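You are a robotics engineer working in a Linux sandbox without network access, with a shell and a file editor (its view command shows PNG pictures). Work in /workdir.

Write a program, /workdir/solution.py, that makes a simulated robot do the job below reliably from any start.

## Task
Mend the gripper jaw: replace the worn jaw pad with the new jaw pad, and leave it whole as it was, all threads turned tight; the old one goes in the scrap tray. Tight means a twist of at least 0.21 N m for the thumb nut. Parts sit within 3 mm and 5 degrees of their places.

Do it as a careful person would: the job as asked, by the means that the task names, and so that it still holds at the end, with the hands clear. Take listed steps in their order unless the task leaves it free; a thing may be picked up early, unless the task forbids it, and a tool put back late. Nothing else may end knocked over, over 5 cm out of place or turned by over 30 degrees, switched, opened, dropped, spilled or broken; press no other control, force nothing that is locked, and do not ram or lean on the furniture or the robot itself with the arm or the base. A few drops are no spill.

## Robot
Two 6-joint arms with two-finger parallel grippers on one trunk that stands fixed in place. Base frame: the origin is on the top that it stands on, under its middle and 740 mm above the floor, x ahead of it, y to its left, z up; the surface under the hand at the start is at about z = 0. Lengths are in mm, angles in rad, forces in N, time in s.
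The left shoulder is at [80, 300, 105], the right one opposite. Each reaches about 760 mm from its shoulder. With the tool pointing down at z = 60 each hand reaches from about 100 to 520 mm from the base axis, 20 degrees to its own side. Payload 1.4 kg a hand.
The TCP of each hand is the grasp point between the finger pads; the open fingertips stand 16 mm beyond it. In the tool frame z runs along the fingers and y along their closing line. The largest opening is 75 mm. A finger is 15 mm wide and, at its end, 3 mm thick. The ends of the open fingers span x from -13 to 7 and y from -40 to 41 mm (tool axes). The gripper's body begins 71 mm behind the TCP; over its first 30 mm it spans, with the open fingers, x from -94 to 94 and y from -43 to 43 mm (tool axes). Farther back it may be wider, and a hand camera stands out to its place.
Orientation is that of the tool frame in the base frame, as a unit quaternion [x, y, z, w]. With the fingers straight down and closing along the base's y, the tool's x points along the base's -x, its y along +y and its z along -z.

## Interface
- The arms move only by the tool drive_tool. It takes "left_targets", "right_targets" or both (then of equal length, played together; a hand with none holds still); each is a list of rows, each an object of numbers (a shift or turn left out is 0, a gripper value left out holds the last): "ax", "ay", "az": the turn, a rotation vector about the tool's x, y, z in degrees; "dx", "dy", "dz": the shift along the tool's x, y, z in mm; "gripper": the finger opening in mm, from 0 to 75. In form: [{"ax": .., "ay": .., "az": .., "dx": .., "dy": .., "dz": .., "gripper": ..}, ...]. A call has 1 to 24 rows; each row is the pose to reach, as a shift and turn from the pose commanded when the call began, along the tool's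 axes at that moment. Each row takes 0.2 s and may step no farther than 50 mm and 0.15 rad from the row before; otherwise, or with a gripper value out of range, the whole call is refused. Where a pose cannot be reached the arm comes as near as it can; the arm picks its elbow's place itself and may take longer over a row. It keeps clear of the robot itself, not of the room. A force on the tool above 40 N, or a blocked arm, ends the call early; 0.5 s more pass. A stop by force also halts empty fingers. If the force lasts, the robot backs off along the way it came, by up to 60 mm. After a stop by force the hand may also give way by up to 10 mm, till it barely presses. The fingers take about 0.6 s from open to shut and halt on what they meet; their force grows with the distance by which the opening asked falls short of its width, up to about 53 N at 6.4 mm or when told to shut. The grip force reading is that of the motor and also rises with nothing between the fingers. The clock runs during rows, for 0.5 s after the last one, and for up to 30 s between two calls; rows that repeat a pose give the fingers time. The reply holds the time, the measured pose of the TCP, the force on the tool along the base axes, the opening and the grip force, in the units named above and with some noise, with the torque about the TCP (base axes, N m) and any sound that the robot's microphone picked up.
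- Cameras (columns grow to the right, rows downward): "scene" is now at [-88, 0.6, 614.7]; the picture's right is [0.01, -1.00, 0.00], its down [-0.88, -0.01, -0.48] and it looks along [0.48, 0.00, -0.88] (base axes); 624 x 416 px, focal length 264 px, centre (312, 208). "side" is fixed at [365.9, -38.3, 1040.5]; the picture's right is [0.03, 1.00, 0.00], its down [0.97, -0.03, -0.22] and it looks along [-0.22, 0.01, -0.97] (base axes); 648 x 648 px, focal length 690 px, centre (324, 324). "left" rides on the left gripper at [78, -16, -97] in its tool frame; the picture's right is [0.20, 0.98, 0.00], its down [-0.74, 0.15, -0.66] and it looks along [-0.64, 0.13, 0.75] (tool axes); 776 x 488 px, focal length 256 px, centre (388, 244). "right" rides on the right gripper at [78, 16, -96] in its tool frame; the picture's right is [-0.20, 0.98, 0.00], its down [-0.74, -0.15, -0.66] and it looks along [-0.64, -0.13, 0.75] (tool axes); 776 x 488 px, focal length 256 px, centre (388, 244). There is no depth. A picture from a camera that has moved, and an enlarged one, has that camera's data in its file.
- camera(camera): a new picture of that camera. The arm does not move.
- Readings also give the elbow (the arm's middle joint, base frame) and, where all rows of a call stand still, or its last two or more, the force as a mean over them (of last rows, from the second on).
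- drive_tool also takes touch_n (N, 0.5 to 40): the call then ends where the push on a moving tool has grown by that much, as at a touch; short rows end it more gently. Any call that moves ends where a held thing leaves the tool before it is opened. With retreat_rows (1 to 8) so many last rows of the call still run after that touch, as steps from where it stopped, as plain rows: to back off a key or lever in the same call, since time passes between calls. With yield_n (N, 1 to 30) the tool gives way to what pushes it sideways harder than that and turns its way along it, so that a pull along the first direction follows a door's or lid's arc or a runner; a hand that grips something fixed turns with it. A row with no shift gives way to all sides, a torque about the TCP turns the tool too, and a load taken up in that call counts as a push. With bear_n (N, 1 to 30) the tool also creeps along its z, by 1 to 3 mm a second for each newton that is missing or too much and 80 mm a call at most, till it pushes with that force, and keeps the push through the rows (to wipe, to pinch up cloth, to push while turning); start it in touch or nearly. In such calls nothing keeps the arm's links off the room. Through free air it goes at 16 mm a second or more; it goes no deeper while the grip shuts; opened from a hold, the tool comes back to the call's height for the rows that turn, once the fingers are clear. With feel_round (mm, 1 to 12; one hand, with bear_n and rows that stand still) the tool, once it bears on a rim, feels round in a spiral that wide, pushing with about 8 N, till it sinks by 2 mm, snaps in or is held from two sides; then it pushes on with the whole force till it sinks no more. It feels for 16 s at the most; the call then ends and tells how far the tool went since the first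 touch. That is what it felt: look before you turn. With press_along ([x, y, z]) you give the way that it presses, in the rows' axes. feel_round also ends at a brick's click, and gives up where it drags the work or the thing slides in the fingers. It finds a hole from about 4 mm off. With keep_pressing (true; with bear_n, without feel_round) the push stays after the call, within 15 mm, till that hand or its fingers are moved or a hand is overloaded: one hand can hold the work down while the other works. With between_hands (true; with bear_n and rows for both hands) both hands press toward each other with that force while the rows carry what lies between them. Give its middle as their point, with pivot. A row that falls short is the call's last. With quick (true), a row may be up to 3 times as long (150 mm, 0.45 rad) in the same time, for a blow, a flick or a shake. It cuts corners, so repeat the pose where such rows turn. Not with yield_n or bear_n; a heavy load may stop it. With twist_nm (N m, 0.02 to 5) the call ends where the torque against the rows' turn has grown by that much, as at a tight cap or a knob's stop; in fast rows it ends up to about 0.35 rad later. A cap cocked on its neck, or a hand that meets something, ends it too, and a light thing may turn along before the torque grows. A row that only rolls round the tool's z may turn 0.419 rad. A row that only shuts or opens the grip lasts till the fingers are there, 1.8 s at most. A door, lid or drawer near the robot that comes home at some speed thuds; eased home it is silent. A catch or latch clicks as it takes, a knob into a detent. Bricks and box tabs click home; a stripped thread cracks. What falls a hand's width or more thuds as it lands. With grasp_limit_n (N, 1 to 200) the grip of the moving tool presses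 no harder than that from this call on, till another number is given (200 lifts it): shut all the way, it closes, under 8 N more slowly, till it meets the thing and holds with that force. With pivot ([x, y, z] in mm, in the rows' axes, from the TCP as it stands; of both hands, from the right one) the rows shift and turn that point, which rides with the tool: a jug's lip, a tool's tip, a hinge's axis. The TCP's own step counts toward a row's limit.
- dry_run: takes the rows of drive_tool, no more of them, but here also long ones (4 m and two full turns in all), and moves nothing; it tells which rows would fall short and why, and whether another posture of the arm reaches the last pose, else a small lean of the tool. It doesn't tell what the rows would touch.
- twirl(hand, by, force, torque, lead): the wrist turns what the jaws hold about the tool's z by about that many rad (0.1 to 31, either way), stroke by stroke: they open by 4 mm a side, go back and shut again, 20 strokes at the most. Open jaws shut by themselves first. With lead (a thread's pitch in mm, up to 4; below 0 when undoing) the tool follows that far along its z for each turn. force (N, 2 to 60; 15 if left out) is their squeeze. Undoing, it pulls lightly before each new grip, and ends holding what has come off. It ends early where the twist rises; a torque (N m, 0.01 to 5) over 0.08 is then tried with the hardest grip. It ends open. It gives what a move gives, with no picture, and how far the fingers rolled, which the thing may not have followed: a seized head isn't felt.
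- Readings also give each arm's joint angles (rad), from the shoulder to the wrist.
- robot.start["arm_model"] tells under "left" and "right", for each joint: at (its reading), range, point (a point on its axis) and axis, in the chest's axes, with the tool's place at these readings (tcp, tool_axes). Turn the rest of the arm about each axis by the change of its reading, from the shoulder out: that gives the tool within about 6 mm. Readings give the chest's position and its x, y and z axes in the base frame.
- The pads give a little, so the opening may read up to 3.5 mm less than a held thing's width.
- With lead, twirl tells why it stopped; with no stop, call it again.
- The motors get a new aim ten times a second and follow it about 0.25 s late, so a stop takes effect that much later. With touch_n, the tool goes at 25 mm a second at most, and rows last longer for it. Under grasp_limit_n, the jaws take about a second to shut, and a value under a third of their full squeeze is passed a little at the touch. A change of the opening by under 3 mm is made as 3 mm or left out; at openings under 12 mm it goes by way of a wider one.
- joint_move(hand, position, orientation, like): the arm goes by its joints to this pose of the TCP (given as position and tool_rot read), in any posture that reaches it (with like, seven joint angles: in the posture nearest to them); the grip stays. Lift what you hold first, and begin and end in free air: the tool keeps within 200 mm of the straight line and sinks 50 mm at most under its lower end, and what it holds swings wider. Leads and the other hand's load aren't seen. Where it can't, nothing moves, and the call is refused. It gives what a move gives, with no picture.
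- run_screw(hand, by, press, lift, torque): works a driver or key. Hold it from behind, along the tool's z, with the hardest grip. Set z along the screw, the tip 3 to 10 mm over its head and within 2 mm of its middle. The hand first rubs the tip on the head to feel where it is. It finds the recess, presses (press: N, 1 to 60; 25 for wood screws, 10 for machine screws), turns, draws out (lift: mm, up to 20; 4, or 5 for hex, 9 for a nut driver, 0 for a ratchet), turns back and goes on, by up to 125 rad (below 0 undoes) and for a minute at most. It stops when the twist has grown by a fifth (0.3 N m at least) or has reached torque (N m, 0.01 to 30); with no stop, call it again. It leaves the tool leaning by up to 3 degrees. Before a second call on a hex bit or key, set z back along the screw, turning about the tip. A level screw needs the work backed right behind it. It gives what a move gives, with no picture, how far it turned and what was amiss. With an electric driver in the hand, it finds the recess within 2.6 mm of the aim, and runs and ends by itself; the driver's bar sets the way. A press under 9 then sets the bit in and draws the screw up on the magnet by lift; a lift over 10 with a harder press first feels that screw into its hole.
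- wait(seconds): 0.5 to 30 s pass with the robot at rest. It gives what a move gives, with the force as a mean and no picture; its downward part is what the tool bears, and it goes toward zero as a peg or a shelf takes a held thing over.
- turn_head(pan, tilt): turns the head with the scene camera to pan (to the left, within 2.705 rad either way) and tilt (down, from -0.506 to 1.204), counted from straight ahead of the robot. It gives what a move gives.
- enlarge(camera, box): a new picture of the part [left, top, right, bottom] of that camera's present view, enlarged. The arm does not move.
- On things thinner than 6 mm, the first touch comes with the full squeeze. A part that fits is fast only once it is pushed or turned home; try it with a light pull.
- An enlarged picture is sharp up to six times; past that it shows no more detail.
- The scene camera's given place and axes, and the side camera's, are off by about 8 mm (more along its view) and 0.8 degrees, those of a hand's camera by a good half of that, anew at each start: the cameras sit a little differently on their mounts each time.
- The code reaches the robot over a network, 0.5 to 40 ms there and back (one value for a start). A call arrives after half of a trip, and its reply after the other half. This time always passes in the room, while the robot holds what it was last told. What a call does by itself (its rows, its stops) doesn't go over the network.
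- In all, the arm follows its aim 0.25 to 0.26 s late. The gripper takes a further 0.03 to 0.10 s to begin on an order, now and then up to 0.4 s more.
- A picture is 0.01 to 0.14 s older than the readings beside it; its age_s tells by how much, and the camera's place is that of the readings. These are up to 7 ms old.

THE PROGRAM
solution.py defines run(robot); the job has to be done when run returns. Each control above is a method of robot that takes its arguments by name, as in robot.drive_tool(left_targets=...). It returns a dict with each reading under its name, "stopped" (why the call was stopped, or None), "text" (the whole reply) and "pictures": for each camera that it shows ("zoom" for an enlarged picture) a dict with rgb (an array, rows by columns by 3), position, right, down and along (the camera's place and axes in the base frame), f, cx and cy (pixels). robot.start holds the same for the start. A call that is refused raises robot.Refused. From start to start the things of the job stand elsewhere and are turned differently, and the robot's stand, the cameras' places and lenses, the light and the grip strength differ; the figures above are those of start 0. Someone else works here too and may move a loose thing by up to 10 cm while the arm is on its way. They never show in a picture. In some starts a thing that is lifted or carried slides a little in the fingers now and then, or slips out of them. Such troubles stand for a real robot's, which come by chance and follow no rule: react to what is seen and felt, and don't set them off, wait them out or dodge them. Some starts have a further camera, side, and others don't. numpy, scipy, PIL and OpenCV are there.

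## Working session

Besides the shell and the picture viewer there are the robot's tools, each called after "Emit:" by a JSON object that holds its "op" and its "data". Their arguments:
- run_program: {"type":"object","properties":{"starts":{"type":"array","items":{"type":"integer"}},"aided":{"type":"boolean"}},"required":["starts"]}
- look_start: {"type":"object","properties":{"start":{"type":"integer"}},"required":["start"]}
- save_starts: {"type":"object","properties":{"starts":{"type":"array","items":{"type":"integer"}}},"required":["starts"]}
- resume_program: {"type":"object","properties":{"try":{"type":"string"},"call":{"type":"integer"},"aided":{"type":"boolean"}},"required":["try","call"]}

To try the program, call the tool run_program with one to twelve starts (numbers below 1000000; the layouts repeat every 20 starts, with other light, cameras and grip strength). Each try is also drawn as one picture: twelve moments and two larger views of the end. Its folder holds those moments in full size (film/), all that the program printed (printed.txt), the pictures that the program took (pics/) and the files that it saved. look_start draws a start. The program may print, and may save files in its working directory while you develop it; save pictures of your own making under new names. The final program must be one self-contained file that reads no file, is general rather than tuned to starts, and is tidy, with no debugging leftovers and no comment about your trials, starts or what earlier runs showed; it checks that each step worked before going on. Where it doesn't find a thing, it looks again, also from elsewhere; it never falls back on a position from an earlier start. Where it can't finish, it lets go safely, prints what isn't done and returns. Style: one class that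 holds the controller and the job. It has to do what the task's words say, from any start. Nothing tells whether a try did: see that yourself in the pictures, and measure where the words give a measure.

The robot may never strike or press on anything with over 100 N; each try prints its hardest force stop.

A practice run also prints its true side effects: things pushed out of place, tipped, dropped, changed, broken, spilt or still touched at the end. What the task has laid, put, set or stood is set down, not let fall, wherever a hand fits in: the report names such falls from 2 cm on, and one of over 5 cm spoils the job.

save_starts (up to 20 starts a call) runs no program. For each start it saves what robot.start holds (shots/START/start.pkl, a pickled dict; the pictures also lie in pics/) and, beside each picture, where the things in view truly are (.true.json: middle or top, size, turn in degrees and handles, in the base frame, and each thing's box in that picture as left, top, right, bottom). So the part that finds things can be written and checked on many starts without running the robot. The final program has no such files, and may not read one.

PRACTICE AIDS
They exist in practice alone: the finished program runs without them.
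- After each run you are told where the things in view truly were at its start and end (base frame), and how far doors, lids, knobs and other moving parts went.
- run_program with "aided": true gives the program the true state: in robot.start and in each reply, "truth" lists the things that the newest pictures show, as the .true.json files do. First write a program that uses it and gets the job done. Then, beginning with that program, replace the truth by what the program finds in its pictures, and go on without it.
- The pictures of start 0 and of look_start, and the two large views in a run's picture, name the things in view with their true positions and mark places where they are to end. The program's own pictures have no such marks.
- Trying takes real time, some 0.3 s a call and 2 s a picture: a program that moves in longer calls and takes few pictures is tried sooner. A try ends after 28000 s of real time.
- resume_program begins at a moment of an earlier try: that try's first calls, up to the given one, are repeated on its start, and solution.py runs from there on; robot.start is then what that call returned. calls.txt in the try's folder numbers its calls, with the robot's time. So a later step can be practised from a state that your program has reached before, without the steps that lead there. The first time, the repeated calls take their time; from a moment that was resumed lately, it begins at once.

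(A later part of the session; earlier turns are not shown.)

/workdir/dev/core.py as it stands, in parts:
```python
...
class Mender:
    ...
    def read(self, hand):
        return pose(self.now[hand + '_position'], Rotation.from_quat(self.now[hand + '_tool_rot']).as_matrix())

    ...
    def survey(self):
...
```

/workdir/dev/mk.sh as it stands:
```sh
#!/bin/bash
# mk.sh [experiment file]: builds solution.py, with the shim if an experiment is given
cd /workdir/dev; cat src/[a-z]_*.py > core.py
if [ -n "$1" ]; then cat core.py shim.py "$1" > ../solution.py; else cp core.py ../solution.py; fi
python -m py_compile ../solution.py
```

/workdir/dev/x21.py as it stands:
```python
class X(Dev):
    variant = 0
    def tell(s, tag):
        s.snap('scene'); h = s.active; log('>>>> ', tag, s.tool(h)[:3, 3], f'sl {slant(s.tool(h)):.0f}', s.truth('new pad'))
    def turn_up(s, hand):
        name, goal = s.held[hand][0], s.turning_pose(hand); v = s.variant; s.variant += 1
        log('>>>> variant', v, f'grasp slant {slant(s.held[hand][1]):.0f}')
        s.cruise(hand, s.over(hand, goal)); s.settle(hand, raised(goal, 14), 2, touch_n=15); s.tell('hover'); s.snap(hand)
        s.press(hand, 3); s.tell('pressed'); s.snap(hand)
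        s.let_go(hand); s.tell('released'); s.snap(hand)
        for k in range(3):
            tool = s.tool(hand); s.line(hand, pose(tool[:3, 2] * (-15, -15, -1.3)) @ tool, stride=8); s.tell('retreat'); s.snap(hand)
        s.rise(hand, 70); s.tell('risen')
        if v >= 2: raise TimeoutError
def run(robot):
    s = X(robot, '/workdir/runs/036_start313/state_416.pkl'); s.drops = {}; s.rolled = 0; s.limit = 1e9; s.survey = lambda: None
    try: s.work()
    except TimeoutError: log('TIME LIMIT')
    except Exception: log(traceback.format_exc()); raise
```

```bash
cd /workdir/dev; cat src/e_seeing.py
```

```text
    # ---- Seeing

    def place(self, name):
        """Where a thing is, lying or held."""
        if name in self.lying:
            return self.lying[name]
        return next(self.holding(hand) for hand in self.held if self.held[hand][0] == name)

    def corners(self, name):
        return carry(self.place(name), THINGS[name].points)

    def seat(self, name):
        return self.lying['fixture'] @ pose(SEATS[name])

    def solids(self, name, at):
        if 'pad' not in name:
            return THINGS[name].shapes
        squeezed = [self.width(hand) + 0.25 for hand in self.held if self.held[hand][0] == name]
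        return pad_shapes(THINGS[name].paint, np.clip(min(squeezed + [30]), 28.5, 30), self.is_home(name, at))

    def bodies(self):
        names = list(self.lying) + [name for name, _ in self.held.values()]
        return {name: (self.solids(name, self.place(name)), self.place(name)) for name in names}

    def relief(self, *without):
        """A map of the heights of the robot's feet and of the lying things, but for the named ones."""
        feet = [drum(0, 0, 20, (0, 500), 'black'), drum(0, 0, 50, (0, 30), 'black')]
        for base in map(self.base, HANDS):
            feet += [block(*zip(base - FOOT, base + FOOT), (0, 5), 'black'), drum(*base, 40, (0, 100), 'black')]
        solids = [shape['points'] for shape in feet]
        solids += [carry(at, shape['points']) for name, at in self.lying.items() if name not in without
                   for shape in THINGS[name].shapes]
        heights = np.zeros(MAP_SIZE, np.float32)
        for points in sorted(solids, key=lambda points: points[:, 2].max()):
            cover(heights, points, points[:, 2].max())
        return heights

    def place_camera(self, camera, pictures):
        for picture in pictures:
            picture['hands'] = {hand: (finger_shapes(self.width(hand)), self.tool(hand)) for hand in HANDS}
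            picture['pose'] = (self.tool(camera) @ self.mount[camera] if camera in HANDS
                               else self.head_error @ camera_pose(picture))
        return pictures

    def snap(self, camera):
        return self.place_camera(camera, [dulled(self.call('camera', camera=camera)['pictures'][camera])])[0]

    def zoom(self, camera, whole, points):
        """An enlarged picture of the part of a view that holds these points."""
        ahead = carry(inverse(whole['pose']), points)
        ahead[:, 2] = np.maximum(ahead[:, 2], 20)
        size = np.array(whole['rgb'].shape[1::-1])
        pixels = np.clip(project(whole, ahead), 0, size)
        half = size / 2 * np.clip(((np.ptp(pixels, axis=0) + 24) / size).max(), 1 / 6, 0.7)
        middle = np.clip((pixels.min(0) + pixels.max(0)) / 2, half, size - half)
        box = np.r_[middle - half, middle + half].round().astype(int).tolist()
        close = self.call('enlarge', camera=camera, box=box)['pictures']['zoom']
        return dict(dulled(close), pose=whole['pose'], hands=whole['hands'])

    def calibrate(self, hand):
        """Finds how the camera sits on the hand, from the outline of the fingers."""
        for bearing in (50, 70, 30):
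            self.rest(hand, bearing)
            whole, tool = self.snap(hand), self.tool(hand)
            fingers = finger_shapes(self.width(hand))
            close = self.zoom(hand, whole, carry(tool, np.vstack([shape['points'] for shape in fingers[1:5:2]])))
            motion, share, _ = fit([whole, close], {hand: (fingers, tool)}, [hand], whole['pose'],
                                   (5, 5, 5, 0.005, 0.005, 0.005))
            if share > 0.8:
                self.mount[hand] = inverse(motion @ tool) @ whole['pose']
                return
        raise RuntimeError(f'the {hand} camera does not show its fingers clearly')

    def register(self, camera, pictures):
        """Corrects the camera's place by where its pictures show the fixture."""
        if camera not in HANDS:
            eye = pictures[0]['pose']
            motion, share, _ = fit(pictures, self.bodies(), ['fixture'], eye, (6, 6, 10, 0.008, 0.008, 0.012))
            if share > 0.5:
                self.head_error = inverse(motion) @ self.head_error
            self.place_camera(camera, pictures)
            return share > 0.5
        tool, effect = self.tool(camera), self.chain(camera, self.joints(camera))[2]
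        doubt = self.doubt[camera] + np.diag(np.r_[np.zeros(11), PLAY ** 2])
        expected = effect @ doubt @ effect.T
        for leeway in (2, 4):
            motion, share, noise = fit(pictures, self.bodies(), ['fixture'], pose(tool[:3, 3]),
                                       leeway * np.sqrt(np.diag(expected)))
            if share > 0.68:
                gain = doubt @ effect.T @ inverse(expected + noise)
                self.error[camera] = self.error[camera] + gain @ gap(tool, inverse(motion) @ tool)
                self.doubt[camera] = doubt - gain @ effect @ doubt
                self.place_camera(camera, pictures)
                break
        return share > 0.68

    def look(self, camera, name, margin=0):
        """A whole and an enlarged picture of a thing, placed by the fixture as far as it shows."""
        whole = self.snap(camera)
        points = np.vstack([self.corners(name) + step * margin for step in (*np.eye(3), *-np.eye(3))])
        pictures = [whole, self.zoom(camera, whole, points)]
        self.register(camera, pictures)
        return pictures

    def match(self, name, pictures, guesses):
        """Fits a thing from one guess of pose and leeway after another; returns the best share and pose."""
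        fits = []
        for at, sigma in guesses:
            axes = pose(carry(at, THINGS[name].core)) @ spin(heading(at)) if name in SEATS.keys() & self.lying else at
            motion, share, _ = fit(pictures, {**self.bodies(), name: (self.solids(name, at), at)}, [name], axes, sigma)
            fits.append((share, motion @ at))
            if share > 0.8:
                break
        return max(fits, key=lambda option: option[0])

    def refit(self, name, pictures, sigma=NEAR, least=0.55):
        """Measures anew where a lying thing is; tells whether it was seen there."""
        share, at = self.match(name, pictures, [(self.lying[name], sigma)])
        if share > least:
            self.lying[name] = at
        return share > least

    def may_hold(self, name, points):
        """Which points of a top view may belong to a thing: none on the robot, the leaflet or the thing's twin."""
        if 'leaflet' not in self.lying:
            return points[..., 0] < 400
        x, y, _ = np.moveaxis(carry(inverse(self.lying['leaflet']), points), -1, 0)
        allowed = ((x < 10) | (np.abs(y) > 240 + x)) & (points[..., 0] > 0)
        if name == 'frame':
            allowed &= lookup(self.relief(*self.lying), points) == 0
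        for other, at in self.lying.items():
            if other != name and THINGS[other] is THINGS[name]:
                allowed &= np.linalg.norm((points - at[:3, 3])[..., :2], axis=-1) > 22 + at[2, 3] * 0.8
        return allowed

    def sightings(self, name, whole):
        """The level poses at which a picture shows a patch like a thing's."""
        kind = THINGS[name]
        middle = pose(-(kind.points.min(0) + kind.points.max(0)) / 2 * [1, 1, 0])
        return [at @ middle for at in candidates(whole, kind, lambda points: self.may_hold(name, points))]

    def note_bare(self):
        """Notes where the head sees the bare table."""
        points, paints = top_view(self.snap('scene'), 0)
        table = cv2.medianBlur((paints == PAINT['table']).astype(np.uint8), 5)
        self.bare[tuple(cells(points[table > 0]).T)] = 1

    def locate_leaflet(self):
        """Finds the foot of the leaflet behind the fixture; if none shows, that room is kept clear."""
        def behind(points):
            x, y, _ = np.moveaxis(carry(inverse(self.lying['fixture']), points), -1, 0)
            return (x > 90) & (np.abs(y) < 200)

        feet = [at for at in candidates(self.snap('scene'), THINGS['leaflet'], behind) if abs(heading(at)) < 35]
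        self.lying['leaflet'] = feet[0] @ pose((-20, 0, 0)) if feet else self.lying['fixture'] @ pose((100, 0, 0))

    def search(self, name, camera):
        """Seeks a thing that stands on the table where it was, and then in all that a camera shows of the work area."""
        kind, whole, best = THINGS[name], self.snap(camera), 0.45
        for at in ([self.lying[name]] if name in self.lying else []) + self.sightings(name, whole):
            if best < 0.8 and shows(whole, carry(at, kind.points)):
                pictures = [self.zoom(camera, whole, carry(at, kind.points))]
                for sigma in ((9, 9, 10 if name == 'fixture' else 4, 0.015, 0.015, 0.08), NEAR):
                    share, at = self.match(name, pictures, [(at, sigma)])
                if share > best:
                    eye, sight = whole['pose'][:3, 3], at[:3, 3] - whole['pose'][:3, 3]
                    best, self.lying[name] = share, pose(eye - sight * eye[2] / sight[2]) @ spin(heading(at))
        return best > 0.45

    def viewpoints(self, point):
        """The nearest hand, and poses from which its camera sees a point from different sides."""
        hand = min(HANDS, key=lambda hand: np.linalg.norm(self.base(hand) - point[:2]))
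        leaflet = self.lying['leaflet']
        point = carry(leaflet, np.minimum(carry(inverse(leaflet), point), (-40, np.inf, np.inf)))
        out = np.maximum(point[:2], (170, -np.inf)) - self.base(hand)
        middle = self.base(hand) + out / np.linalg.norm(out) * np.clip(np.linalg.norm(out), 240, 450)
        eyes = [downward((*middle, 125), self.bearing(hand, middle) + 180 + roll) @ pose((45, 0, 0))
                for roll in (-90, 0, 90)]
        return hand, [eye for eye in eyes if self.ease(hand, eye) > 0]

    def weigh(self, name, views, at, sigma):
        """Fits a thing to the hand's views at once; returns how well it then fits each view, and its pose."""
        at = self.match(name, sum(views[1:], []), [(at, sigma)])[1]
        return np.mean([self.match(name, pictures, [(at, SHIFTED)])[0] for pictures in views]), at

    def examine(self, name, guess):
        """Looks at a place from the head and from several sides; tells whether a thing lies there, any way up."""
        hand, eyes = self.viewpoints(guess[:3, 3])
        if not eyes:
            return False
        kind, former, relief = THINGS[name], self.lying.pop(name), self.relief(name)
        others, views, silhouettes = self.bodies(), [], []
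        known = [(at, sigma) for at, sigma in ((self.seat(name), SEATED), (former, NEAR))
                 if np.linalg.norm(gap(at, guess)[:2]) < 70]
        for camera, eye in [('scene', None)] + [(hand, eye) for eye in eyes]:
            self.lying[name] = guess
            if camera == hand:
                self.use(hand)
                self.cruise(hand, eye, gripper=75)
            views.append(self.look(camera, name, margin=35))
            silhouettes.append(silhouette(views[-1][1], others, kind.paint))
            poses = likely_poses(silhouettes, relief, kind, carry(guess, kind.core))
            if poses[0][0] > 0.4 and np.linalg.norm(gap(poses[0][1], guess)[:2]) < 70:
                guess = poses[0][1]
            elif camera == hand and not known:
                break
        self.use(None)
        fits = [(0.55, former)] + [self.weigh(name, views, *option) for option in known]
        for _, at, leans in poses:
            share, at = self.weigh(name, views, at, ASKEW if leans else FLAT)
            hovering = abs(headroom(cv2.erode(relief, np.ones((5, 5))), carry(at, kind.wire)))
            fits.append((share - np.clip(hovering / 25 - 0.1, 0.02, 0.15), at))
        merit, at = max(fits, key=lambda option: option[0])
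        self.lying[name] = relabelled(name, at, former)
        return merit > 0.55

    def trace(self, name, camera):
        """Seeks a part that may have tumbled, wherever a camera shows its paint and where it was, nearest first."""
        self.use(None)
        former = self.lying[name]
        places = self.sightings(name, self.snap(camera)) + [former]
        places.sort(key=lambda at: 60 if at is former else np.linalg.norm(gap(at, former)[:2]))
        return any(self.examine(name, at) for at in places)

    def find(self, name, seek):
        """Seeks a thing from the head and from the hands, with the arms in different places."""
        for bearing in (None, 50, 85, 0):
            for hand in HANDS:
                if bearing is not None and hand not in self.held:
                    self.rest(hand, bearing)
            if any(seek(name, camera) for camera in ('scene', *HANDS)):
                return
        raise RuntimeError(f'the {name} was not found')

    def is_there(self, name):
        """Whether the head sees a part where it was."""
        former = self.lying[name]
        share, at = self.match(name, self.look('scene', name), [(former, NEAR)])
        return share > 0.5 and np.linalg.norm(gap(former, at)[:2]) < 8

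    def review(self, names):
        """Sees whether these things still lie where they did, and seeks the others; returns those not seen."""
        self.use(None)
        return [name for name in names if not (self.search(name, 'scene') if name == 'tray'
                                               else self.is_there(name) or self.trace(name, 'scene'))]

    def anchor(self):
        """Looks at the fixture from each hand; an offset that both arms share is one of the fixture's place."""
        for hand in HANDS:
            for roll in (SWEEP, -SWEEP):
                self.cruise(hand, self.on_stud(hand, CRUISE - NUT_HOLD, roll), gripper=self.span[hand] + SPARE_WIDTH)
                self.look(hand, 'fixture')
            self.note_bare()
            self.rest(hand)
        shared = np.zeros(len(ERROR))
        shared[8:10] = np.mean([self.error[hand][8:10] for hand in HANDS], axis=0)
        self.error = {hand: error - shared for hand, error in self.error.items()}
        self.lying = {name: pose(-shared[8:11]) @ at for name, at in self.lying.items()}
        self.head_error = pose(-shared[8:11]) @ self.head_error

    def survey(self):
        for hand in HANDS:
            tool = self.tool(hand)
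            self.line(hand, pose((270, tool[1, 3], 115), tool[:3, :3]))
        for hand in HANDS:
            self.calibrate(hand)
        self.call('turn_head', pan=0, tilt=1.1)
        self.find('fixture', self.search)
        self.lying.update({name: self.seat(name) for name in SEATS if name != 'new pad'})
        self.look('scene', 'fixture')
        self.anchor()
        self.note_bare()
        self.locate_leaflet()
        self.find('tray', self.search)
        self.find('new pad', self.search)
```

```bash
cd /workdir/dev; cat src/f_handling.py
```

```text
    # ---- Handling

    def comfort(self, hand, tool):
        """How easily the hand comes down to a pose; it likes its roll in the middle of the range."""
        ease = min(self.ease(hand, tool), self.ease(hand, raised(tool, 35)) + 0.05, 0.35)
        return ease + 0.01 * np.cos(np.radians(heading(tool) - self.bearing(hand, tool[:3, 3]) - 180))

    def facing(self, hand, name, at, grasp):
        """Of the poses that look alike for a thing, the one that the hand reaches most easily, and how easily.

        The frame goes back the way round that it was, if it can."""
        cap = 0.05 if name == 'frame' and self.is_home(name, at) else 1
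        return max(((at @ spin(turn), min(self.comfort(hand, at @ spin(turn) @ grasp), cap if turn else 1))
                    for turn in THINGS[name].turns), key=lambda option: option[1])

    def grasps(self, name):
        """The ways to grip a thing from above as it lies, each as deep as the things around it allow:
        their cost, the tool's pose in the thing's frame, and the width between the fingers."""
        kind, relief = THINGS[name], cv2.dilate(self.relief(name), np.ones((5, 5)))
        at = raised(self.lying[name], max(0, -self.corners(name)[:, 2].min()))
        backs = np.arange(0, kind.spare + 1, 2)
        for grip, turn, shift, lean in product(kind.grips, kind.turns, kind.shifts, kind.leans):
            grasp = grasp_of(kind, grip, turn, shift, lean)
            tool = at @ grasp
            if slant(tool) < 50:
                room = headroom(relief, carry(tool, hand_points(grip[2] + SPARE_WIDTH))
                                - backs[:, None, None] * tool[:3, 2])
                costs = backs / 150 + np.maximum(0, 2 - room) / 12
                if costs.min() < 0.8:
                    yield (costs.min() + abs(wrap(lean)) / 300 + abs(shift) / 100 + abs(tool[2, 1]),
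                           grasp @ pose((0, 0, -backs[costs.argmin()])), grip[2])

    def plan(self, name, goal):
        """The best hands and grasps for a thing, first those that also reach its goal; the more has gone
        wrong, the more the choice is varied."""
        at, options, random = self.lying[name], [], np.random.default_rng(self.tries)
        for (cost, grasp, span), hand in product(self.grasps(name), HANDS):
            ease = self.comfort(hand, at @ grasp)
            if ease > -0.2:
                onward = (0 if not is_plain(name, grasp) else 1 if goal is None
                          else max(0, self.facing(hand, name, goal, grasp)[1]))
                merit = (min(ease, onward, 0.32) + min(ease, 0.12) + ease / 100 - cost
                         - np.linalg.norm(self.base(hand) - at[:2, 3]) / 50000)
                options.append((merit + random.normal(0, 0.002 * self.tries ** 2), hand, grasp, span))
        return [option[1:] for option in sorted(options, key=lambda option: -option[0])[:60]]

    def free_spots(self, name, rest, yaws, hands):
        """The clear places within these hands' range for a thing that rests this way; first come those that are
        near its seat, but roomy and well away from the robot."""
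        floor = cv2.dilate(self.bare, np.ones((9, 9))) * (self.relief(name) == 0)
        clear = cv2.distanceTransform(floor, cv2.DIST_L2, 5)
        near = carry(self.lying['fixture'], (-95, 2 * SEATS[name][1], 0))
        places = np.array(list(product(np.arange(100, 450, 10), np.arange(-440, 441, 20), [0])))
        for base in map(self.base, hands):
            places = places[np.abs(np.linalg.norm(places[:, :2] - base, axis=1) - 310) < 170]
        away = np.min([np.linalg.norm(places[:, :2] - post, axis=1) for post in (0, *map(self.base, HANDS))], axis=0)
        remote, spots = np.linalg.norm(places - near, axis=1) + 3 * np.maximum(0, 180 - away), []
        for yaw in yaws:
            room = lookup(clear, carry(spin(yaw) @ rest, THINGS[name].wire) + places[:, None]).min(1)
            cost = remote + abs(wrap(yaw)) / 2 + 6 * np.maximum(0, 35 - room)
            spots += [(cost[i], yaw, i) for i in np.flatnonzero(room > 12)]
        return [pose(places[i]) @ spin(yaw) @ rest for _, yaw, i in sorted(spots)]

    def obstacles(self, without):
        """A map of the heights of what stands on the table, with a margin round it."""
        heights = cv2.dilate(self.relief(without), np.ones((13, 13)))
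        return np.where(heights > 0, heights + 5, -np.inf)

    def is_handy(self, hand, tool, obstacles, least):
        """Whether the open hand has room at a pose, and reaches it with this ease."""
        return (headroom(obstacles, carry(tool, hand_points(self.span[hand] + SPARE_WIDTH))) > 0
                and self.comfort(hand, tool) > least)

    def take_hold(self, hand, name):
        self.held[hand] = (name, inverse(self.tool(hand)) @ self.lying.pop(name))

    def holding(self, hand):
        return self.tool(hand) @ self.held[hand][1]

    def check_hold(self, hand):
        """Measures anew how the thing sits in the fingers: midway between them, but it may have slid."""
        name, offset = self.held[hand]
        if not self.gripped(hand):
            raise RuntimeError(f'the {name} has slipped out of the fingers')
        self.held[hand] = (name, squared(offset))
        pictures = self.look(hand, name)
        at = self.holding(hand)
        share, at = self.match(name, pictures, [(raised(at, -sag), (0.4, slide, slide, slide / 50, 0.003, 0.003))
                                                for sag, slide in ((0, 2.5), (5, 7))])
        if share > 0.55:
            self.held[hand] = (name, inverse(self.tool(hand)) @ at)

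    def approach(self, hand, name, grasp, margin):
        """Brings the open fingers round a thing, looking at it on the way."""
        seated = self.is_home(name, self.lying[name])
        if not self.cruise(hand, self.over(hand, self.lying[name] @ grasp @ pose((0, 0, -22)))):
            raise RuntimeError(f'the way to the {name} was cut short')
        for back, sigma in ((22, WIDE), (0, NEAR), (0, NEAR)):
            if not self.refit(name, self.look(hand, name), SEATED if seated else sigma):
                raise RuntimeError(f'the {name} is not where it was')
            goal = self.lying[name] @ grasp @ pose((0, 0, -back))
            if back and not seated and not self.reaches(hand, self.lying[name] @ grasp, margin / 2):
                raise RuntimeError(f'the {name} lies too near the robot for this grip')
            if not self.settle(hand, goal, 1 + back / 10, 3, touch_n=20):
                if back or np.linalg.norm(gap(self.tool(hand), goal)[:3]) > 7:
                    raise RuntimeError(f'something is in the way to the {name}')
                return self.unload(hand)

    def pick(self, name, goal):
        """Grips a lying thing; returns the hand that holds it."""
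        for (margin, spare), (hand, grasp, span) in product(((10, SPARE_WIDTH), (10, 9), (5, 9), (0, 9)),
                                                            self.plan(name, goal)):
            self.use(hand)
            self.span[hand] = span
            if abs(self.width(hand) - span - spare) > 3:
                self.grip(hand, span + spare)
            if self.reaches(hand, self.lying[name] @ grasp, margin):
                break
        else:
            raise RuntimeError(f'the {name} is out of reach')
        self.approach(hand, name, grasp, margin)
        self.grip(hand, 0, THINGS[name].squeeze)
        for back in (2, 4):
            if self.width(hand) > span and not self.gripped(hand):
                self.release(hand)
                self.settle(hand, self.lying[name] @ grasp @ pose((0, 0, -back)), 0.7)
                self.grip(hand, 0, THINGS[name].squeeze)
        if name == 'frame' and self.gripped(hand):
            self.deepen(hand)
        if not self.gripped(hand):
            raise RuntimeError(f'the fingers missed the {name}')
        self.take_hold(hand, name)
        return hand

    def deepen(self, hand):
        """Slides the fingers down the sides of a flat thing till their tips stand on what it lies on."""
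        self.grip(hand, self.width(hand) + 4)
        self.line(hand, self.tool(hand) @ pose((0, 0, 7)))
        self.grip(hand, 0)

    def bring(self, hand, goal):
        """Carries the held thing over its goal; returns the goal as the hand will meet it."""
        name, offset = self.held[hand]
        goal = self.facing(hand, name, goal, inverse(offset))[0]
        if not self.cruise(hand, self.over(hand, goal @ inverse(offset))):
            raise RuntimeError(f'the way with the {name} was cut short')
        return goal

    def hover(self, hand, goal, within, tries):
        """Brings the held thing to a pose by sight."""
        for _ in range(tries):
            self.check_hold(hand)
            miss = gap(self.holding(hand), goal)
            if np.linalg.norm(miss[:3] * [1, 1, 0.4]) < within and np.degrees(np.linalg.norm(miss[3:])) < within:
                break
            if not self.settle(hand, goal @ inverse(self.held[hand][1]), within * 0.7, touch_n=15):
                raise RuntimeError(f'the {self.held[hand][0]} was stopped on its way down')

    def let_go(self, hand):
        self.unload(hand)
        name = self.held[hand][0]
        self.lying[name] = self.holding(hand)
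        del self.held[hand]
        self.release(hand)

    def set_down(self, hand, goal):
        """Lowers the held thing till the table or the tray bears it, and lets go."""
        name = self.held[hand][0]
        self.hover(hand, raised(goal, 14), 3, 3)
        self.press(hand, 3)
        if self.holding(hand)[2, 3] > goal[2, 3] + 6 or not self.gripped(hand):
            raise RuntimeError(f'the {name} did not come down on its place')
        self.let_go(hand)

    def lay_aside(self, hand, goal):
        """Sets the held thing on the table, where a hand can take it on to its goal."""
        name, offset = self.held[hand]
        grasps = {hand: inverse(offset)}
        if goal is not None:
            plain = grasp_of(THINGS[name], THINGS[name].grips[0])
            grasps.setdefault(max(HANDS, key=lambda other: self.facing(other, name, goal, plain)[1]), plain)
        spots = self.free_spots(name, np.eye(4), (0,) if THINGS[name] is NUT else (0, 30, -30, 60, -60, 90), grasps)
        obstacles = self.obstacles(name)
        for least, spot in product((0.3, 0.15), spots):
            tools = {other: self.facing(other, name, spot, grasp)[0] @ grasp for other, grasp in grasps.items()}
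            if (all(self.is_handy(other, tool, obstacles, least) for other, tool in tools.items())
                    and self.reaches(hand, tools[hand], 10)):
                return self.set_down(hand, self.bring(hand, spot))
        raise RuntimeError(f'there is no room to lay the {name} aside')

    def turning_pose(self, hand):
        """A pose of the tool in which a thing that is held askew meets the table as nearly upright as can be.

        Where that is not far enough for a nut, the place must let the hand take it again from the other side."""
        name, offset = self.held[hand]
        kind, grasp, obstacles = THINGS[name], inverse(offset), self.obstacles(name)
        axis = grasp[:3, 1] if kind is NUT else np.array([0, 1, 0])
        angle = np.degrees(np.arctan2(np.cross((0, 0, 1), grasp[:3, 2]) @ axis, -grasp[2, 2]))
        points = hand_points(self.span[hand] + SPARE_WIDTH)
        for lean in np.sign(angle) * np.arange(min(abs(angle), 58), 0, -4):
            rest = pose(turn=axis * np.radians(angle - lean))
            rest = raised(rest, -carry(rest, kind.points)[:, 2].min())
            if carry(rest @ grasp, points[points[:, 2] < -30])[:, 2].min() < 2:
                continue
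            again = pose(kind.core, axis * np.radians(2 * lean)) @ pose(-kind.core) @ grasp
            tools = [grasp, again] if kind is NUT and tilt(rest) > 20 else [grasp]
            for spot in self.free_spots(name, rest, range(-180, 180, 30), [hand]):
                if (all(self.is_handy(hand, spot @ tool, obstacles, 0.12) for tool in tools)
                        and self.reaches(hand, spot @ grasp, 10)):
                    return spot @ grasp
        raise RuntimeError(f'there is no room to turn the {name} over')

    def turn_up(self, hand):
        """Lays a thing that is held askew on the table, so that it falls on the face that is nearer its foot."""
        name, goal = self.held[hand][0], self.turning_pose(hand)
        if not (self.cruise(hand, self.over(hand, goal)) and self.settle(hand, raised(goal, 14), 2, touch_n=15)):
            raise RuntimeError(f'the way with the {name} was cut short')
        self.press(hand, 3)
        self.let_go(hand)
        tool = self.tool(hand)
        self.line(hand, pose(tool[:3, 2] * (-45, -45, -45 if THINGS[name] is NUT else -4)) @ tool, stride=8)

    def discard(self, hand, goal):
        """Sets the held thing down in the tray, which it looks at from above."""
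        turn = inverse(goal) @ self.bring(hand, goal)
        if not self.refit('tray', self.look(hand, 'tray'), WIDE):
            raise RuntimeError('the tray is not where it was')
        self.set_down(hand, self.destination(self.held[hand][0], 'in the tray') @ turn)

    def is_home(self, name, at):
        miss = carry(inverse(self.seat(name)), at[:3, 3])
        return np.abs(miss[:2]).max() < THINGS[name].play[0] and miss[2] < THINGS[name].play[1] and tilt(at) < 12

    def insert(self, hand, goal):
        """Fits the held thing on its seat, feeling round where it meets a rim, or else lays it aside."""
        name = self.held[hand][0]
        goal = self.bring(hand, goal)
        above = raised(goal, THINGS[name].rim + 5)
        for _ in range(4):
            self.hover(hand, above, 1.1, 4)
            for options in ({}, {'feel_round': 5}):
                self.press(hand, 5, **options)
                self.check_hold(hand)
                if self.is_home(name, self.holding(hand)):
                    self.let_go(hand)
                    self.lying[name] = raised(goal, max(0, self.lying[name][2, 3] - goal[2, 3] - 3))
                    return
            self.unload(hand)
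            self.rise(hand, (above @ inverse(self.held[hand][1]))[2, 3] + 3, touch_n=15)
        self.lay_aside(hand, goal)
```

```bash
cd /workdir/dev; cat src/g_nuts.py src/h_job.py shim.py x14.py x20.py
```

```text
    # ---- The thumb nuts

    def on_stud(self, side, height, roll):
        """The tool's pose for a nut at this height of a stud, rolled from the middle of its range."""
        point = carry(self.lying['fixture'], (0, STUD[side], height + NUT_HOLD))
        return downward(point, self.bearing(side, point) + 180 + roll)

    def roll(self, side):
        tool = self.tool(side)
        return wrap(heading(tool) - self.bearing(side, tool[:3, 3]) - 180)

    def twist(self, side):
        return self.now[side + '_moment'][2]

    def nut_height(self, side):
        """Looks at a nut on its stud and tells how high it is."""
        name = side + ' nut'
        pictures = self.look(side, name)
        self.lying[name] = raised(self.seat(name), self.lying[name][2, 3] - FRAME_TOP)
        for leeway in (1.5, 6):
            if self.refit(name, pictures, (0.7, 0.7, leeway, 0.01, 0.01, 0.001)):
                return self.lying[name][2, 3]
        raise RuntimeError(f'the {name} is not seen on its stud')

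    def stroke(self, side, height, to, lead=PITCH, **options):
        """Rolls the hand about a stud, following its thread."""
        roll = self.roll(side)
        turns = np.linspace(0, to - roll, 2 + int(abs(to - roll) / 8.3))[1:]
        return self.follow(side, [self.on_stud(side, height + lead * turn / 360, roll + turn) for turn in turns],
                           **options)

    def grip_nut(self, side, roll):
        """Takes a new grip on a nut on its stud, at this roll; tells how high the nut is."""
        name = side + ' nut'
        height, self.span[side] = self.lying[name][2, 3], NUT_SPAN
        self.release(side)
        if np.linalg.norm(gap(self.tool(side), self.on_stud(side, height, 0))[:3]) < 8:
            self.stroke(side, height, roll, lead=0)
        elif not self.cruise(side, self.over(side, self.on_stud(side, height, roll))):
            raise RuntimeError(f'the way to the {name} was cut short')
        for _ in range(3):
            height = self.nut_height(side)
            goal = self.on_stud(side, height, roll)
            miss = np.linalg.norm(gap(self.tool(side), goal)[:3])
            self.settle(side, goal, 1, 3)
            if miss < 8:
                break
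        self.grip(side, 0)
        if not self.gripped(side):
            raise RuntimeError(f'the fingers missed the {name}')
        return height

    def unscrew(self, side):
        """Undoes a nut stroke by stroke, till a light pull lifts it off."""
        name = side + ' nut'
        for _ in range(24):
            height = self.grip_nut(side, -SWEEP)
            self.stroke(side, height, SWEEP)
            if height > THREAD_START - 1.5 and self.gripped(side):
                start = self.tool(side)
                self.line(side, raised(start, 12), stride=2, touch_n=9)
                if self.tool(side)[2, 3] > start[2, 3] + 6 and self.gripped(side):
                    self.lying[name] = self.tool(side) @ inverse(downward((0, 0, NUT_HOLD), 90))
                    self.take_hold(side, name)
                    return
                self.line(side, start)
        raise RuntimeError(f'the {name} does not come off')

    def run_down(self, side):
        """Turns a nut down its stud till it meets the frame, and notes the twist that is read while it runs free."""
        drags = []
        for _ in range(24):
            height = self.grip_nut(side, SWEEP)
            push = {'bear_n': 2} if height > THREAD_START - 2 else {}
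            if not self.stroke(side, height, -SWEEP, twist_nm=0.2, **push):
                drags.append(self.twist(side))
            elif height < FRAME_TOP + 2:
                self.release(side)
                self.drag[side] = np.median(drags) if drags else self.drag.get(side, 0.1)
                return
        raise RuntimeError(f'the {side} nut does not run down its stud')

    def tighten(self, side):
        """Turns a nut on in small steps, reading the twist at rest, till it is well above the one asked for."""
        name, firmest = side + ' nut', 0
        for _ in range(4):
            if self.grip_nut(side, SWEEP) > FRAME_TOP + 2.5:
                raise RuntimeError(f'the {name} is not down on the frame')
            while firmest < FIRM and self.gripped(side) and self.roll(side) > -SWEEP:
                self.rows(side, [spin(5 if firmest < TIGHT else 2.5)] * 5)
                firmest = max(firmest, self.twist(side) - self.drag[side])
            self.release(side)
            if firmest >= FIRM:
                break
        if firmest < TIGHT + 0.05:
            raise RuntimeError(f'the {name} does not get tight')
        print(f'The {name} bears {firmest:.2f} N m.')

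    # ---- The job

    def is_done(self, name, state):
        if name not in self.lying:
            return False
        at, core = self.lying[name], THINGS[name].core
        in_tray = (np.abs(carry(inverse(self.lying['tray']) @ at, core)) < (45, 75, 30)).all()
        return {'on the table': carry(at, core)[2] < core[2] + 6 and not in_tray, 'in the tray': in_tray,
                'home': self.is_home(name, at)}.get(state, (name, state) in self.turned)

    def steps_left(self):
        """What is still to be done, in its order: the things and the states that they are to be in."""
        clearing = (CLEARING if not self.is_done('new pad', 'home')
                    else CLEARING[:2] if not self.is_done('frame', 'home') else [])
        return [step for step in clearing + MENDING if not self.is_done(*step)]

    def destination(self, name, state):
        if state == 'in the tray':
            return self.lying['tray'] @ pose((0, 0, TRAY_FLOOR))
        return self.seat(name) if state == 'home' else None

    def take(self, name, goal):
        """Takes a thing up; a nut on a stud is undone first."""
        self.turned = {step for step in self.turned if step[0] != name}
        if THINGS[name] is NUT and self.is_home(name, self.lying[name]):
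            hand = name.split()[0]
            self.use(hand)
            self.unscrew(hand)
        else:
            hand = self.pick(name, goal)
        self.rise(hand, self.carrying_height(hand))

    def move(self, name, state):
        """Takes a thing to the table, the tray or its seat, or as far toward it as one grip allows."""
        goal = self.destination(name, state)
        if not self.held:
            self.take(name, goal)
        hand, = self.held
        self.use(hand)
        if slant(self.held[hand][1]) > 35:
            self.turn_up(hand)
            return self.find(name, self.trace)
        self.check_hold(hand)
        grasp = inverse(self.held[hand][1])
        if goal is None or not is_plain(name, grasp) or self.facing(hand, name, goal, grasp)[1] <= 0:
            self.lay_aside(hand, goal)
        else:
            (self.insert if state == 'home' else self.discard)(hand, goal)
        self.rise(hand, self.tool(hand)[2, 3] + 30)
        if not self.refit(name, self.look(hand, name), least=0.4 if state == 'in the tray' else 0.55):
            raise RuntimeError(f'the {name} is not where it was put')

    def turn(self, name, state):
        side = name.split()[0]
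        self.use(side)
        (self.run_down if state == 'run down' else self.tighten)(side)
        self.turned.add((name, state))

    def draw_back(self):
        """Takes the working hand out of the way, with what it still holds."""
        hand = self.active
        if hand in self.held and not self.gripped(hand):
            at = self.holding(hand)
            self.lying[self.held.pop(hand)[0]] = raised(at, -at[2, 3])
        if hand is not None:
            self.unload(hand)
            if hand not in self.held:
                self.release(hand)
                if self.width(hand) < self.span[hand] + SPARE_WIDTH - 4:
                    self.grip(hand, max(0, self.width(hand) - 4))
            self.rise(hand, self.carrying_height(hand), touch_n=15)
            self.rest(hand)

    def recover(self, name):
        """Finds out anew where everything is, after a mishap with a thing."""
        self.draw_back()
        self.review(['tray'])
        if not self.held:
            self.find(name, self.trace)
            self.review([other for other in SEATS if other != name])

    def mend(self):
        """Does step after step, and whatever a mishap has undone, till a last look finds nothing amiss."""
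        self.survey()
        for _ in range(60):
            if not self.steps_left():
                self.draw_back()
                unseen = self.review(['tray', *SEATS])
                if unseen:
                    raise RuntimeError(f'the {unseen[0]} is not seen in the last look')
                if not self.steps_left():
                    return
            name, state = self.steps_left()[0]
            try:
                (self.turn if state in ('run down', 'snug', 'tight') else self.move)(name, state)
            except RuntimeError as mishap:
                print(f'Mishap: {mishap}.')
                self.recover(name)
            self.tries = 0 if self.is_done(name, state) else self.tries + 1
            if self.tries > 12:
                break
        raise RuntimeError('the job makes no headway')

    def give_up(self):
        """Sets down what is still held, and takes the hands away."""
        self.draw_back()
        for hand in list(self.held):
            try:
                self.lay_aside(hand, None)
            except RuntimeError:
                self.press(hand, 3)
                self.let_go(hand)
            self.rest(hand)

    def work(self):
        try:
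            self.mend()
            print('The jaw is mended.')
        except RuntimeError as reason:
            with suppress(RuntimeError):
                self.give_up()
            steps = self.steps_left() if 'new pad' in self.bodies() else MENDING
            print(f'Stopped: {reason}. Not done:', '; '.join(f'{name} {state}' for name, state in steps))


def run(robot):
    Mender(robot).work()


# ======== development shim ========
import pickle, time, sys, traceback, os
np.set_printoptions(precision=2, suppress=True, linewidth=190)
_fit = fit; _likely = likely_poses; _sil = silhouette
_log = open('log.txt', 'w', buffering=1)
def log(*a): print(*a, file=_log)
TRUE = {'frame': 'clamp frame', 'worn pad': 'worn jaw pad', 'new pad': 'new jaw pad', 'left nut': 'thumb nut', 'right nut': 'thumb nut', 'tray': 'scrap tray'}
DEV = None; QUIET = False
def pack(p):
    return {k: (cv2.imencode('.jpg', v, [1, 96])[1] if k == 'rgb' else {h: (DEV.width(h), x[1]) for h, x in v.items()} if k == 'hands' else v) for k, v in p.items() if k != 'blurred'}
def centre(name, at): return carry(at, (0, 0, 13 if 'pad' in name else THINGS[name].points[:, 2].max() / 2))
def fit(pictures, bodies, moving, frame, sigma):
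    m, sh, db = _fit(pictures, bodies, moving, frame, sigma)
    if QUIET: return m, sh, db
    e = gap(frame, m @ frame); at = m @ bodies[moving[0]][1]
    extra = ''
    if moving[0] in TRUE and DEV:
        c = centre(moving[0], at)
        extra = f' centre {c} tilt {tilt(at):.0f} {np.degrees(at[:2,2])} yaw {heading(at):.1f} {DEV.truth(moving[0], c)}'
    log(f'      [{DEV.n}:{DEV.k}] {sys._getframe(2).f_code.co_name} fit {moving[0]} share {sh:.2f} moved {e[:3]} {np.degrees(e[3:])}{extra}')
    if DEV.keep and (DEV.keep > 1 or moving[0] != 'fixture'):
        pickle.dump(([pack(p) for p in pictures], {k: (v[1], DEV.width(k) if k in HANDS else None) for k, v in bodies.items()}, moving, frame, sigma, m, sh, DEV.tr),
                    open(f'fit_{DEV.n:04d}_{DEV.k}_{moving[0].replace(" ", "_")}.pkl', 'wb'))
    DEV.k += 1
    return m, sh, db
def likely_poses(silhouettes, relief, kind, near):
    t = time.process_time(); r = _likely(silhouettes, relief, kind, near)
    log(f'      likely {time.process_time()-t:.1f}s near {near}', ' | '.join(f'{sc:.2f} {carry(at, kind.core).round()} t{tilt(at):.0f}' for sc, at, _ in r))
    return r
class Dev(Mender):
    keep = 1; drops = {}; chance = 0
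    def __init__(s, robot, state=None):
        global DEV
        DEV = s; s.n = 0; s.k = 0; s.tr = None; s.views = []; s.rng = np.random.default_rng(int(abs(robot.start['left_position'][0]) * 1000 + abs(robot.start['right_position'][2]) * 10)); s.dropped = {}
        if state:
            s.__dict__.update(pickle.load(open(state, 'rb'))); s.robot = robot
            if 'left_position' in robot.start: s.now = robot.start
        else: super().__init__(robot)
    def truth(s, name, c=None):
        t = s.tr; t = t['things'] if isinstance(t, dict) else t
        l = [(x['centre'], x['yaw'], x['tilt']) for x in t or [] if x['name'] == TRUE[name]]
        if c is not None and l: l = min(l, key=lambda x: np.linalg.norm(np.array(x[0]) - c))
        return f'TRUE {l}' if l else ''
    def call(s, control, **kw):
        s.n += 1; s.k = 0
        r = super().call(control, **kw)
        if r.get('truth'): s.tr = r['truth']
        if control not in ('camera', 'enlarge'):
            h = 'left' if 'left_targets' in kw else 'right' if 'right_targets' in kw else kw.get('hand', s.active or 'left')
            rows = kw.get(h + '_targets', []); opt = {k: v for k, v in kw.items() if not k.endswith('_targets')}
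            if rows and 'gripper' in rows[-1]: opt['g'] = rows[-1]['gripper']
            ex = ' | '.join(l[:150] for l in r['text'].split('\n') if l and not l.startswith(('left_', 'right_', 'chest', 'head', 't:', 'left joints', 'right joints')))
            if 'left_position' in r:
                t = s.tool(h); fr = sys._getframe(1); names = []
                while fr and len(names) < 4:
                    if fr.f_code.co_name not in ('rows', 'follow', 'call', '<genexpr>', '<lambda>'): names.append(fr.f_code.co_name)
                    fr = fr.f_back
                log(f'{s.n} t{r["t"]:.0f} {"<".join(names[:3])} {h[0]} x{len(rows)} {opt or ""} at {t[:3,3]} yaw {heading(t):.0f} sl {slant(t):.0f} F {r[h+"_force"]} M {r[h+"_moment"]} w {r[h+"_gripper_width"]} {ex}')
            else: log(s.n, control, ex)
        return r
    def mark(s, tag):
        d = {k: v for k, v in s.__dict__.items() if k not in ('robot', 'views')}; d['now'] = dict(s.now, pictures=None)
        pickle.dump(d, open(f'state_{s.n}.pkl', 'wb')); log(f'#### {tag} at call {s.n}')
    def move(s, name, state):
        s.mark(f'move {name} {state}'); return super().move(name, state)
    def turn(s, name, state):
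        s.mark(f'turn {name} {state}'); super().turn(name, state); log('>>>> drag', s.drag)
    def approach(s, hand, name, grasp, margin):
        t = s.lying[name] @ grasp
        log(f'>>>> grasp {name} {hand} margin {margin} span {s.span[hand]} at {grasp[:3,3]} slant {slant(grasp):.0f} tool slant {slant(t):.0f} z {t[:3,2]} ease {s.comfort(hand, t):.2f}')
        return super().approach(hand, name, grasp, margin)
    def recover(s, name):
        log('!!!! mishap', name, sys.exc_info()[1]); s.mark('mishap')
        super().recover(name)
    def examine(s, name, guess):
        s.views = []; lying = dict(s.lying); r = super().examine(name, guess); at = s.lying[name]; c = centre(name, at)
        log(f'>>>> examine [{s.n}] {name} {r} guess {guess[:2,3].round()} centre {c} tilt {tilt(at):.0f} yaw {heading(at):.0f} {s.truth(name, c)}')
        pickle.dump((name, guess, lying, s.views, r, at, s.tr), open(f'exam_{s.n:04d}.pkl', 'wb')); return r
    def look(s, camera, name, margin=0):
        r = super().look(camera, name, margin)
        if margin: s.views.append([pack(p) for p in r])
        return r
    def weigh(s, name, views, at, sigma):
        global QUIET
        QUIET = True; r = super().weigh(name, views, at, sigma); QUIET = False
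        log(f'      weigh {sigma[:3]} {r[0]:.2f} {centre(name, r[1])} t{tilt(r[1]):.0f}'); return r
    def anchor(s):
        a = s.lying['fixture'][:2, 3].copy(); super().anchor(); log('>>>> anchor', a, s.lying['fixture'][:2, 3], s.truth('frame'), s.error['left'][8:10])
    def review(s, names):
        r = super().review(names); log('>>>> review', names, 'unseen', r); return r
    rolled = 0; abut = 0; short = False; limit = 1e9
    def steps_left(s):
        if s.now['t'] > s.limit: raise TimeoutError('time limit')
        return [x for x in super().steps_left() if not (s.short and x[1] in ('run down', 'snug', 'tight'))]
    def turn_up(s, hand):
        log('>>>> turn_up', s.held[hand][0], f'grasp slant {slant(s.held[hand][1]):.0f}'); super().turn_up(hand)
    def bring(s, hand, goal):
        name, offset = s.held[hand]
        if name == 'frame' and s.abut:
            s.abut -= 1; fx = s.lying['fixture']
            at = fx @ pose((-75, s.rng.uniform(-20, 20), 0)); s.set_down(hand, super().bring(hand, at))
            raise RuntimeError('TEST ABUT')
        if s.dropped.get(name, 0) < s.drops.get(name, 0) and s.rng.random() < s.chance:
            s.dropped[name] = s.dropped.get(name, 0) + 1
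            path = s.route(hand, s.over(hand, s.facing(hand, name, goal, inverse(offset))[0] @ inverse(offset)))[:20]
            k = s.rng.integers(len(path)); rows = []
            if 'pad' in name and s.rolled:
                s.rolled -= 1; s.follow(hand, path[:k // 2 + 1]); t = s.tool(hand)
                opts = [raised(t, 15) @ pose(turn=(np.radians(d), 0, 0)) for d in (100, -100, 85, -85)]
                g = max(opts, key=lambda g: (s.ease(hand, g) > 0, -np.linalg.norm(carry(g, (0, 0, -150))[:2] - s.base(hand))))
                s.line(hand, g); s.grip(hand, 75); s.line(hand, raised(t, 15)); raise RuntimeError('TEST ROLLED DROP')
            for i, st in enumerate(s.steps(hand, path[:k + 2])):
                rows.append(dict(zip(('dx', 'dy', 'dz', 'ax', 'ay', 'az'), np.r_[st[:3, 3], np.degrees(rotvec(st))].tolist()), **({'gripper': 75} if i >= k - 1 else {})))
            try: s.call('drive_tool', **{hand + '_targets': rows})
            except RuntimeError: s.grip(hand, 75)
            raise RuntimeError(f'TEST DROP at row {k} of {len(path)}')
        return super().bring(hand, goal)
def run(robot):
    s=Dev(robot)
    try: s.work()
    except Exception: log(traceback.format_exc()); raise
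    log('END', s.tr)
def run(robot):
    K = int(os.getcwd().split('start')[-1]); s = Dev(robot); s.short = True; s.limit = 1900; s.chance = 0.9
    if K % 20 != 5:
        s.drops = {'new pad': 2}; s.rolled = 2
    try: s.work()
    except TimeoutError: log('TIME LIMIT')
    except Exception: log(traceback.format_exc()); raise
    log('END', s.tr)
```

```bash
cd /workdir/dev; python - <<'E'
s=open('x21.py').read()
s=s.replace("    variant = 0\n","    variant = 0\n    def survey(s): pass\n").replace("; s.survey = lambda: None","")
open('x21.py','w').write(s)
E
./mk.sh x21.py; cat x21.py
```

```text
class X(Dev):
    variant = 0
    def survey(s): pass
    def tell(s, tag):
        s.snap('scene'); h = s.active; log('>>>> ', tag, s.tool(h)[:3, 3], f'sl {slant(s.tool(h)):.0f}', s.truth('new pad'))
    def turn_up(s, hand):
        name, goal = s.held[hand][0], s.turning_pose(hand); v = s.variant; s.variant += 1
        log('>>>> variant', v, f'grasp slant {slant(s.held[hand][1]):.0f}')
        s.cruise(hand, s.over(hand, goal)); s.settle(hand, raised(goal, 14), 2, touch_n=15); s.tell('hover'); s.snap(hand)
        s.press(hand, 3); s.tell('pressed'); s.snap(hand)
        s.let_go(hand); s.tell('released'); s.snap(hand)
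        for k in range(3):
            tool = s.tool(hand); s.line(hand, pose(tool[:3, 2] * (-15, -15, -1.3)) @ tool, stride=8); s.tell('retreat'); s.snap(hand)
        s.rise(hand, 70); s.tell('risen')
        if v >= 2: raise TimeoutError
def run(robot):
    s = X(robot, '/workdir/runs/036_start313/state_416.pkl'); s.drops = {}; s.rolled = 0; s.limit = 1e9
    try: s.work()
    except TimeoutError: log('TIME LIMIT')
    except Exception: log(traceback.format_exc()); raise
```

Emit:
{"op": "resume_program", "data": {"try": "036_start313", "call": 416, "aided": true}}

```text
start 313: the program ran to its end; ended at 834 s after 168 calls; force stops 0; side effects: none; picture: runs/038_start313/film.png
truly, at the start (base frame, mm): new jaw pad middle [135.0, 64.0, 13.0], turned 10.0 degrees; clamp frame middle [300.0, -80.0, 38.0], turned -90.0 degrees; thumb nut middle [300.0, 10.0, 55.0], turned -90.0 degrees; thumb nut middle [300.0, -170.0, 55.0], turned -90.0 degrees; worn jaw pad middle [300.0, -80.0, 42.0], turned -90.0 degrees; jaw scrap top [310.0, -370.0, 4.0], turned -90.0 degrees; scrap tray middle [310.0, -370.0, 18.0], turned -90.0 degrees; leaflet middle [580.0, -153.0, 133.0], turned -97.0 degrees; marker pen middle [670.0, 390.0, 9.0], turned -75.0 degrees; folding rule middle [670.0, -560.0, 17.0], turned -97.0 degrees
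truly, at the end (base frame, mm): new jaw pad middle [320.0, 135.0, 13.0], turned -30.0 degrees; clamp frame middle [126.0, -120.0, 5.0], turned 179.0 degrees; thumb nut middle [240.0, 115.0, 12.0], turned 121.0 degrees; thumb nut middle [205.0, -182.0, 12.0], turned -64.0 degrees; worn jaw pad middle [310.0, -371.0, 17.0], turned 90.0 degrees; jaw scrap top [310.0, -370.0, 4.0], turned -90.0 degrees; scrap tray middle [310.0, -370.0, 18.0], turned -90.0 degrees; marker pen middle [670.0, 390.0, 9.0], turned -75.0 degrees; leaflet middle [580.0, -153.0, 133.0], turned -97.0 degrees
```

```bash
cd /workdir/runs/038_start313; grep -E '>>>>|!!!!|####' log.txt | cut -c1-220; ls pics | head -80
```

```text
#### move new pad home at call 416
>>>> grasp new pad right margin 10 span 43 at [ 0.  0. -6.] slant 180 tool slant 2 z [-0.03 -0.02 -1.  ] ease 0.35
>>>> variant 0 grasp slant 180
>>>>  hover [127.51  -2.7   44.33] sl 54 TRUE [([152.0, 12.0, 28.0], 0.0, 125)]
>>>>  pressed [129.77   2.14  36.25] sl 56 TRUE [([154.0, 17.0, 20.0], 0.0, 123)]
>>>>  released [129.98   5.65  43.56] sl 58 TRUE [([154.0, 34.0, 13.0], 0.0, 180)]
>>>>  retreat [132.5   -3.3   43.51] sl 58 TRUE [([154.0, 34.0, 13.0], 0.0, 180)]
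>>>>  retreat [133.54 -16.07  43.2 ] sl 57 TRUE [([154.0, 34.0, 13.0], 0.0, 180)]
>>>>  retreat [132.84 -31.33  42.69] sl 57 TRUE [([154.0, 34.0, 13.0], 0.0, 180)]
>>>>  risen [127.45 -36.44  70.4 ] sl 55 TRUE [([154.0, 34.0, 13.0], 0.0, 180)]
>>>> examine [480] new pad True guess [141.  33.] centre [136.83  35.24  11.5 ] tilt 179 yaw -89 TRUE ([154.0, 34.0, 13.0], 0.0, 180)
#### move new pad home at call 480
>>>> grasp new pad left margin 10 span 43 at [-0.   -3.3  -5.71] slant 170 tool slant 10 z [-0.17  0.02 -0.98] ease 0.29
>>>> variant 1 grasp slant 170
>>>>  hover [153.22 -17.11  41.01] sl 59 TRUE [([170.0, -34.0, 28.0], 1.0, 121)]
>>>>  pressed [155.31 -26.1   35.11] sl 62 TRUE [([174.0, -43.0, 21.0], 0.0, 118)]
>>>>  released [153.94 -29.88  42.29] sl 63 TRUE [([174.0, -61.0, 13.0], 0.0, 180)]
>>>>  retreat [156.73 -20.42  42.99] sl 63 TRUE [([174.0, -61.0, 13.0], 0.0, 180)]
>>>>  retreat [159.36  -5.78  42.22] sl 63 TRUE [([174.0, -61.0, 13.0], 0.0, 180)]
>>>>  retreat [161.46   8.34  41.71] sl 62 TRUE [([174.0, -61.0, 13.0], 0.0, 180)]
>>>>  risen [160.54  13.48  70.46] sl 60 TRUE [([174.0, -61.0, 13.0], 0.0, 180)]
>>>> examine [543] new pad True guess [162. -60.] centre [155.12 -60.03  15.27] tilt 179 yaw -90 TRUE ([174.0, -61.0, 13.0], 0.0, 180)
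#### move new pad home at call 543
>>>> grasp new pad left margin 10 span 43 at [ 0.  0. -6.] slant 180 tool slant 1 z [-0.01 -0.02 -1.  ] ease 0.35
>>>> variant 2 grasp slant 179
>>>>  hover [311.33 162.79  41.27] sl 54 TRUE [([324.0, 149.0, 33.0], -31.0, 125)]
>>>>  pressed [314.41 161.16  27.03] sl 54 TRUE [([328.0, 148.0, 20.0], -31.0, 125)]
>>>>  released [313.05 157.4   34.38] sl 56 TRUE [([320.0, 135.0, 13.0], -30.0, 180)]
>>>>  retreat [315.02 161.25  34.33] sl 57 TRUE [([320.0, 135.0, 13.0], -30.0, 180)]
>>>>  retreat [320.53 173.26  34.81] sl 58 TRUE [([320.0, 135.0, 13.0], -30.0, 180)]
>>>>  retreat [327.2  184.7   34.64] sl 58 TRUE [([320.0, 135.0, 13.0], -30.0, 180)]
>>>>  risen [348.66 189.06  66.53] sl 53 TRUE [([320.0, 135.0, 13.0], -30.0, 180)]
463_zoom.json
463_zoom.png
468_right.json
468_right.png
469_zoom.json
469_zoom.png
472_right.json
472_right.png
473_zoom.json
473_zoom.png
477_right.json
477_right.png
478_zoom.json
478_zoom.png
488_scene.json
488_scene.png
489_right.json
489_right.png
492_scene.json
492_scene.png
493_right.json
493_right.png
495_scene.json
495_scene.png
496_right.json
496_right.png
498_scene.json
498_scene.png
499_right.json
499_right.png
501_scene.json
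501_scene.png
502_right.json
502_right.png
504_scene.json
504_scene.png
505_right.json
505_right.png
508_scene.json
508_scene.png
512_scene.json
512_scene.png
513_scene.json
513_scene.png
514_zoom.json
514_zoom.png
518_left.json
518_left.png
519_zoom.json
519_zoom.png
521_left.json
521_left.png
522_zoom.json
522_zoom.png
524_left.json
524_left.png
525_zoom.json
525_zoom.png
533_left.json
533_left.png
534_zoom.json
534_zoom.png
537_left.json
537_left.png
538_zoom.json
538_zoom.png
542_left.json
542_left.png
543_zoom.json
543_zoom.png
553_scene.json
553_scene.png
554_left.json
554_left.png
557_scene.json
557_scene.png
558_left.json
558_left.png
560_scene.json
560_scene.png
```

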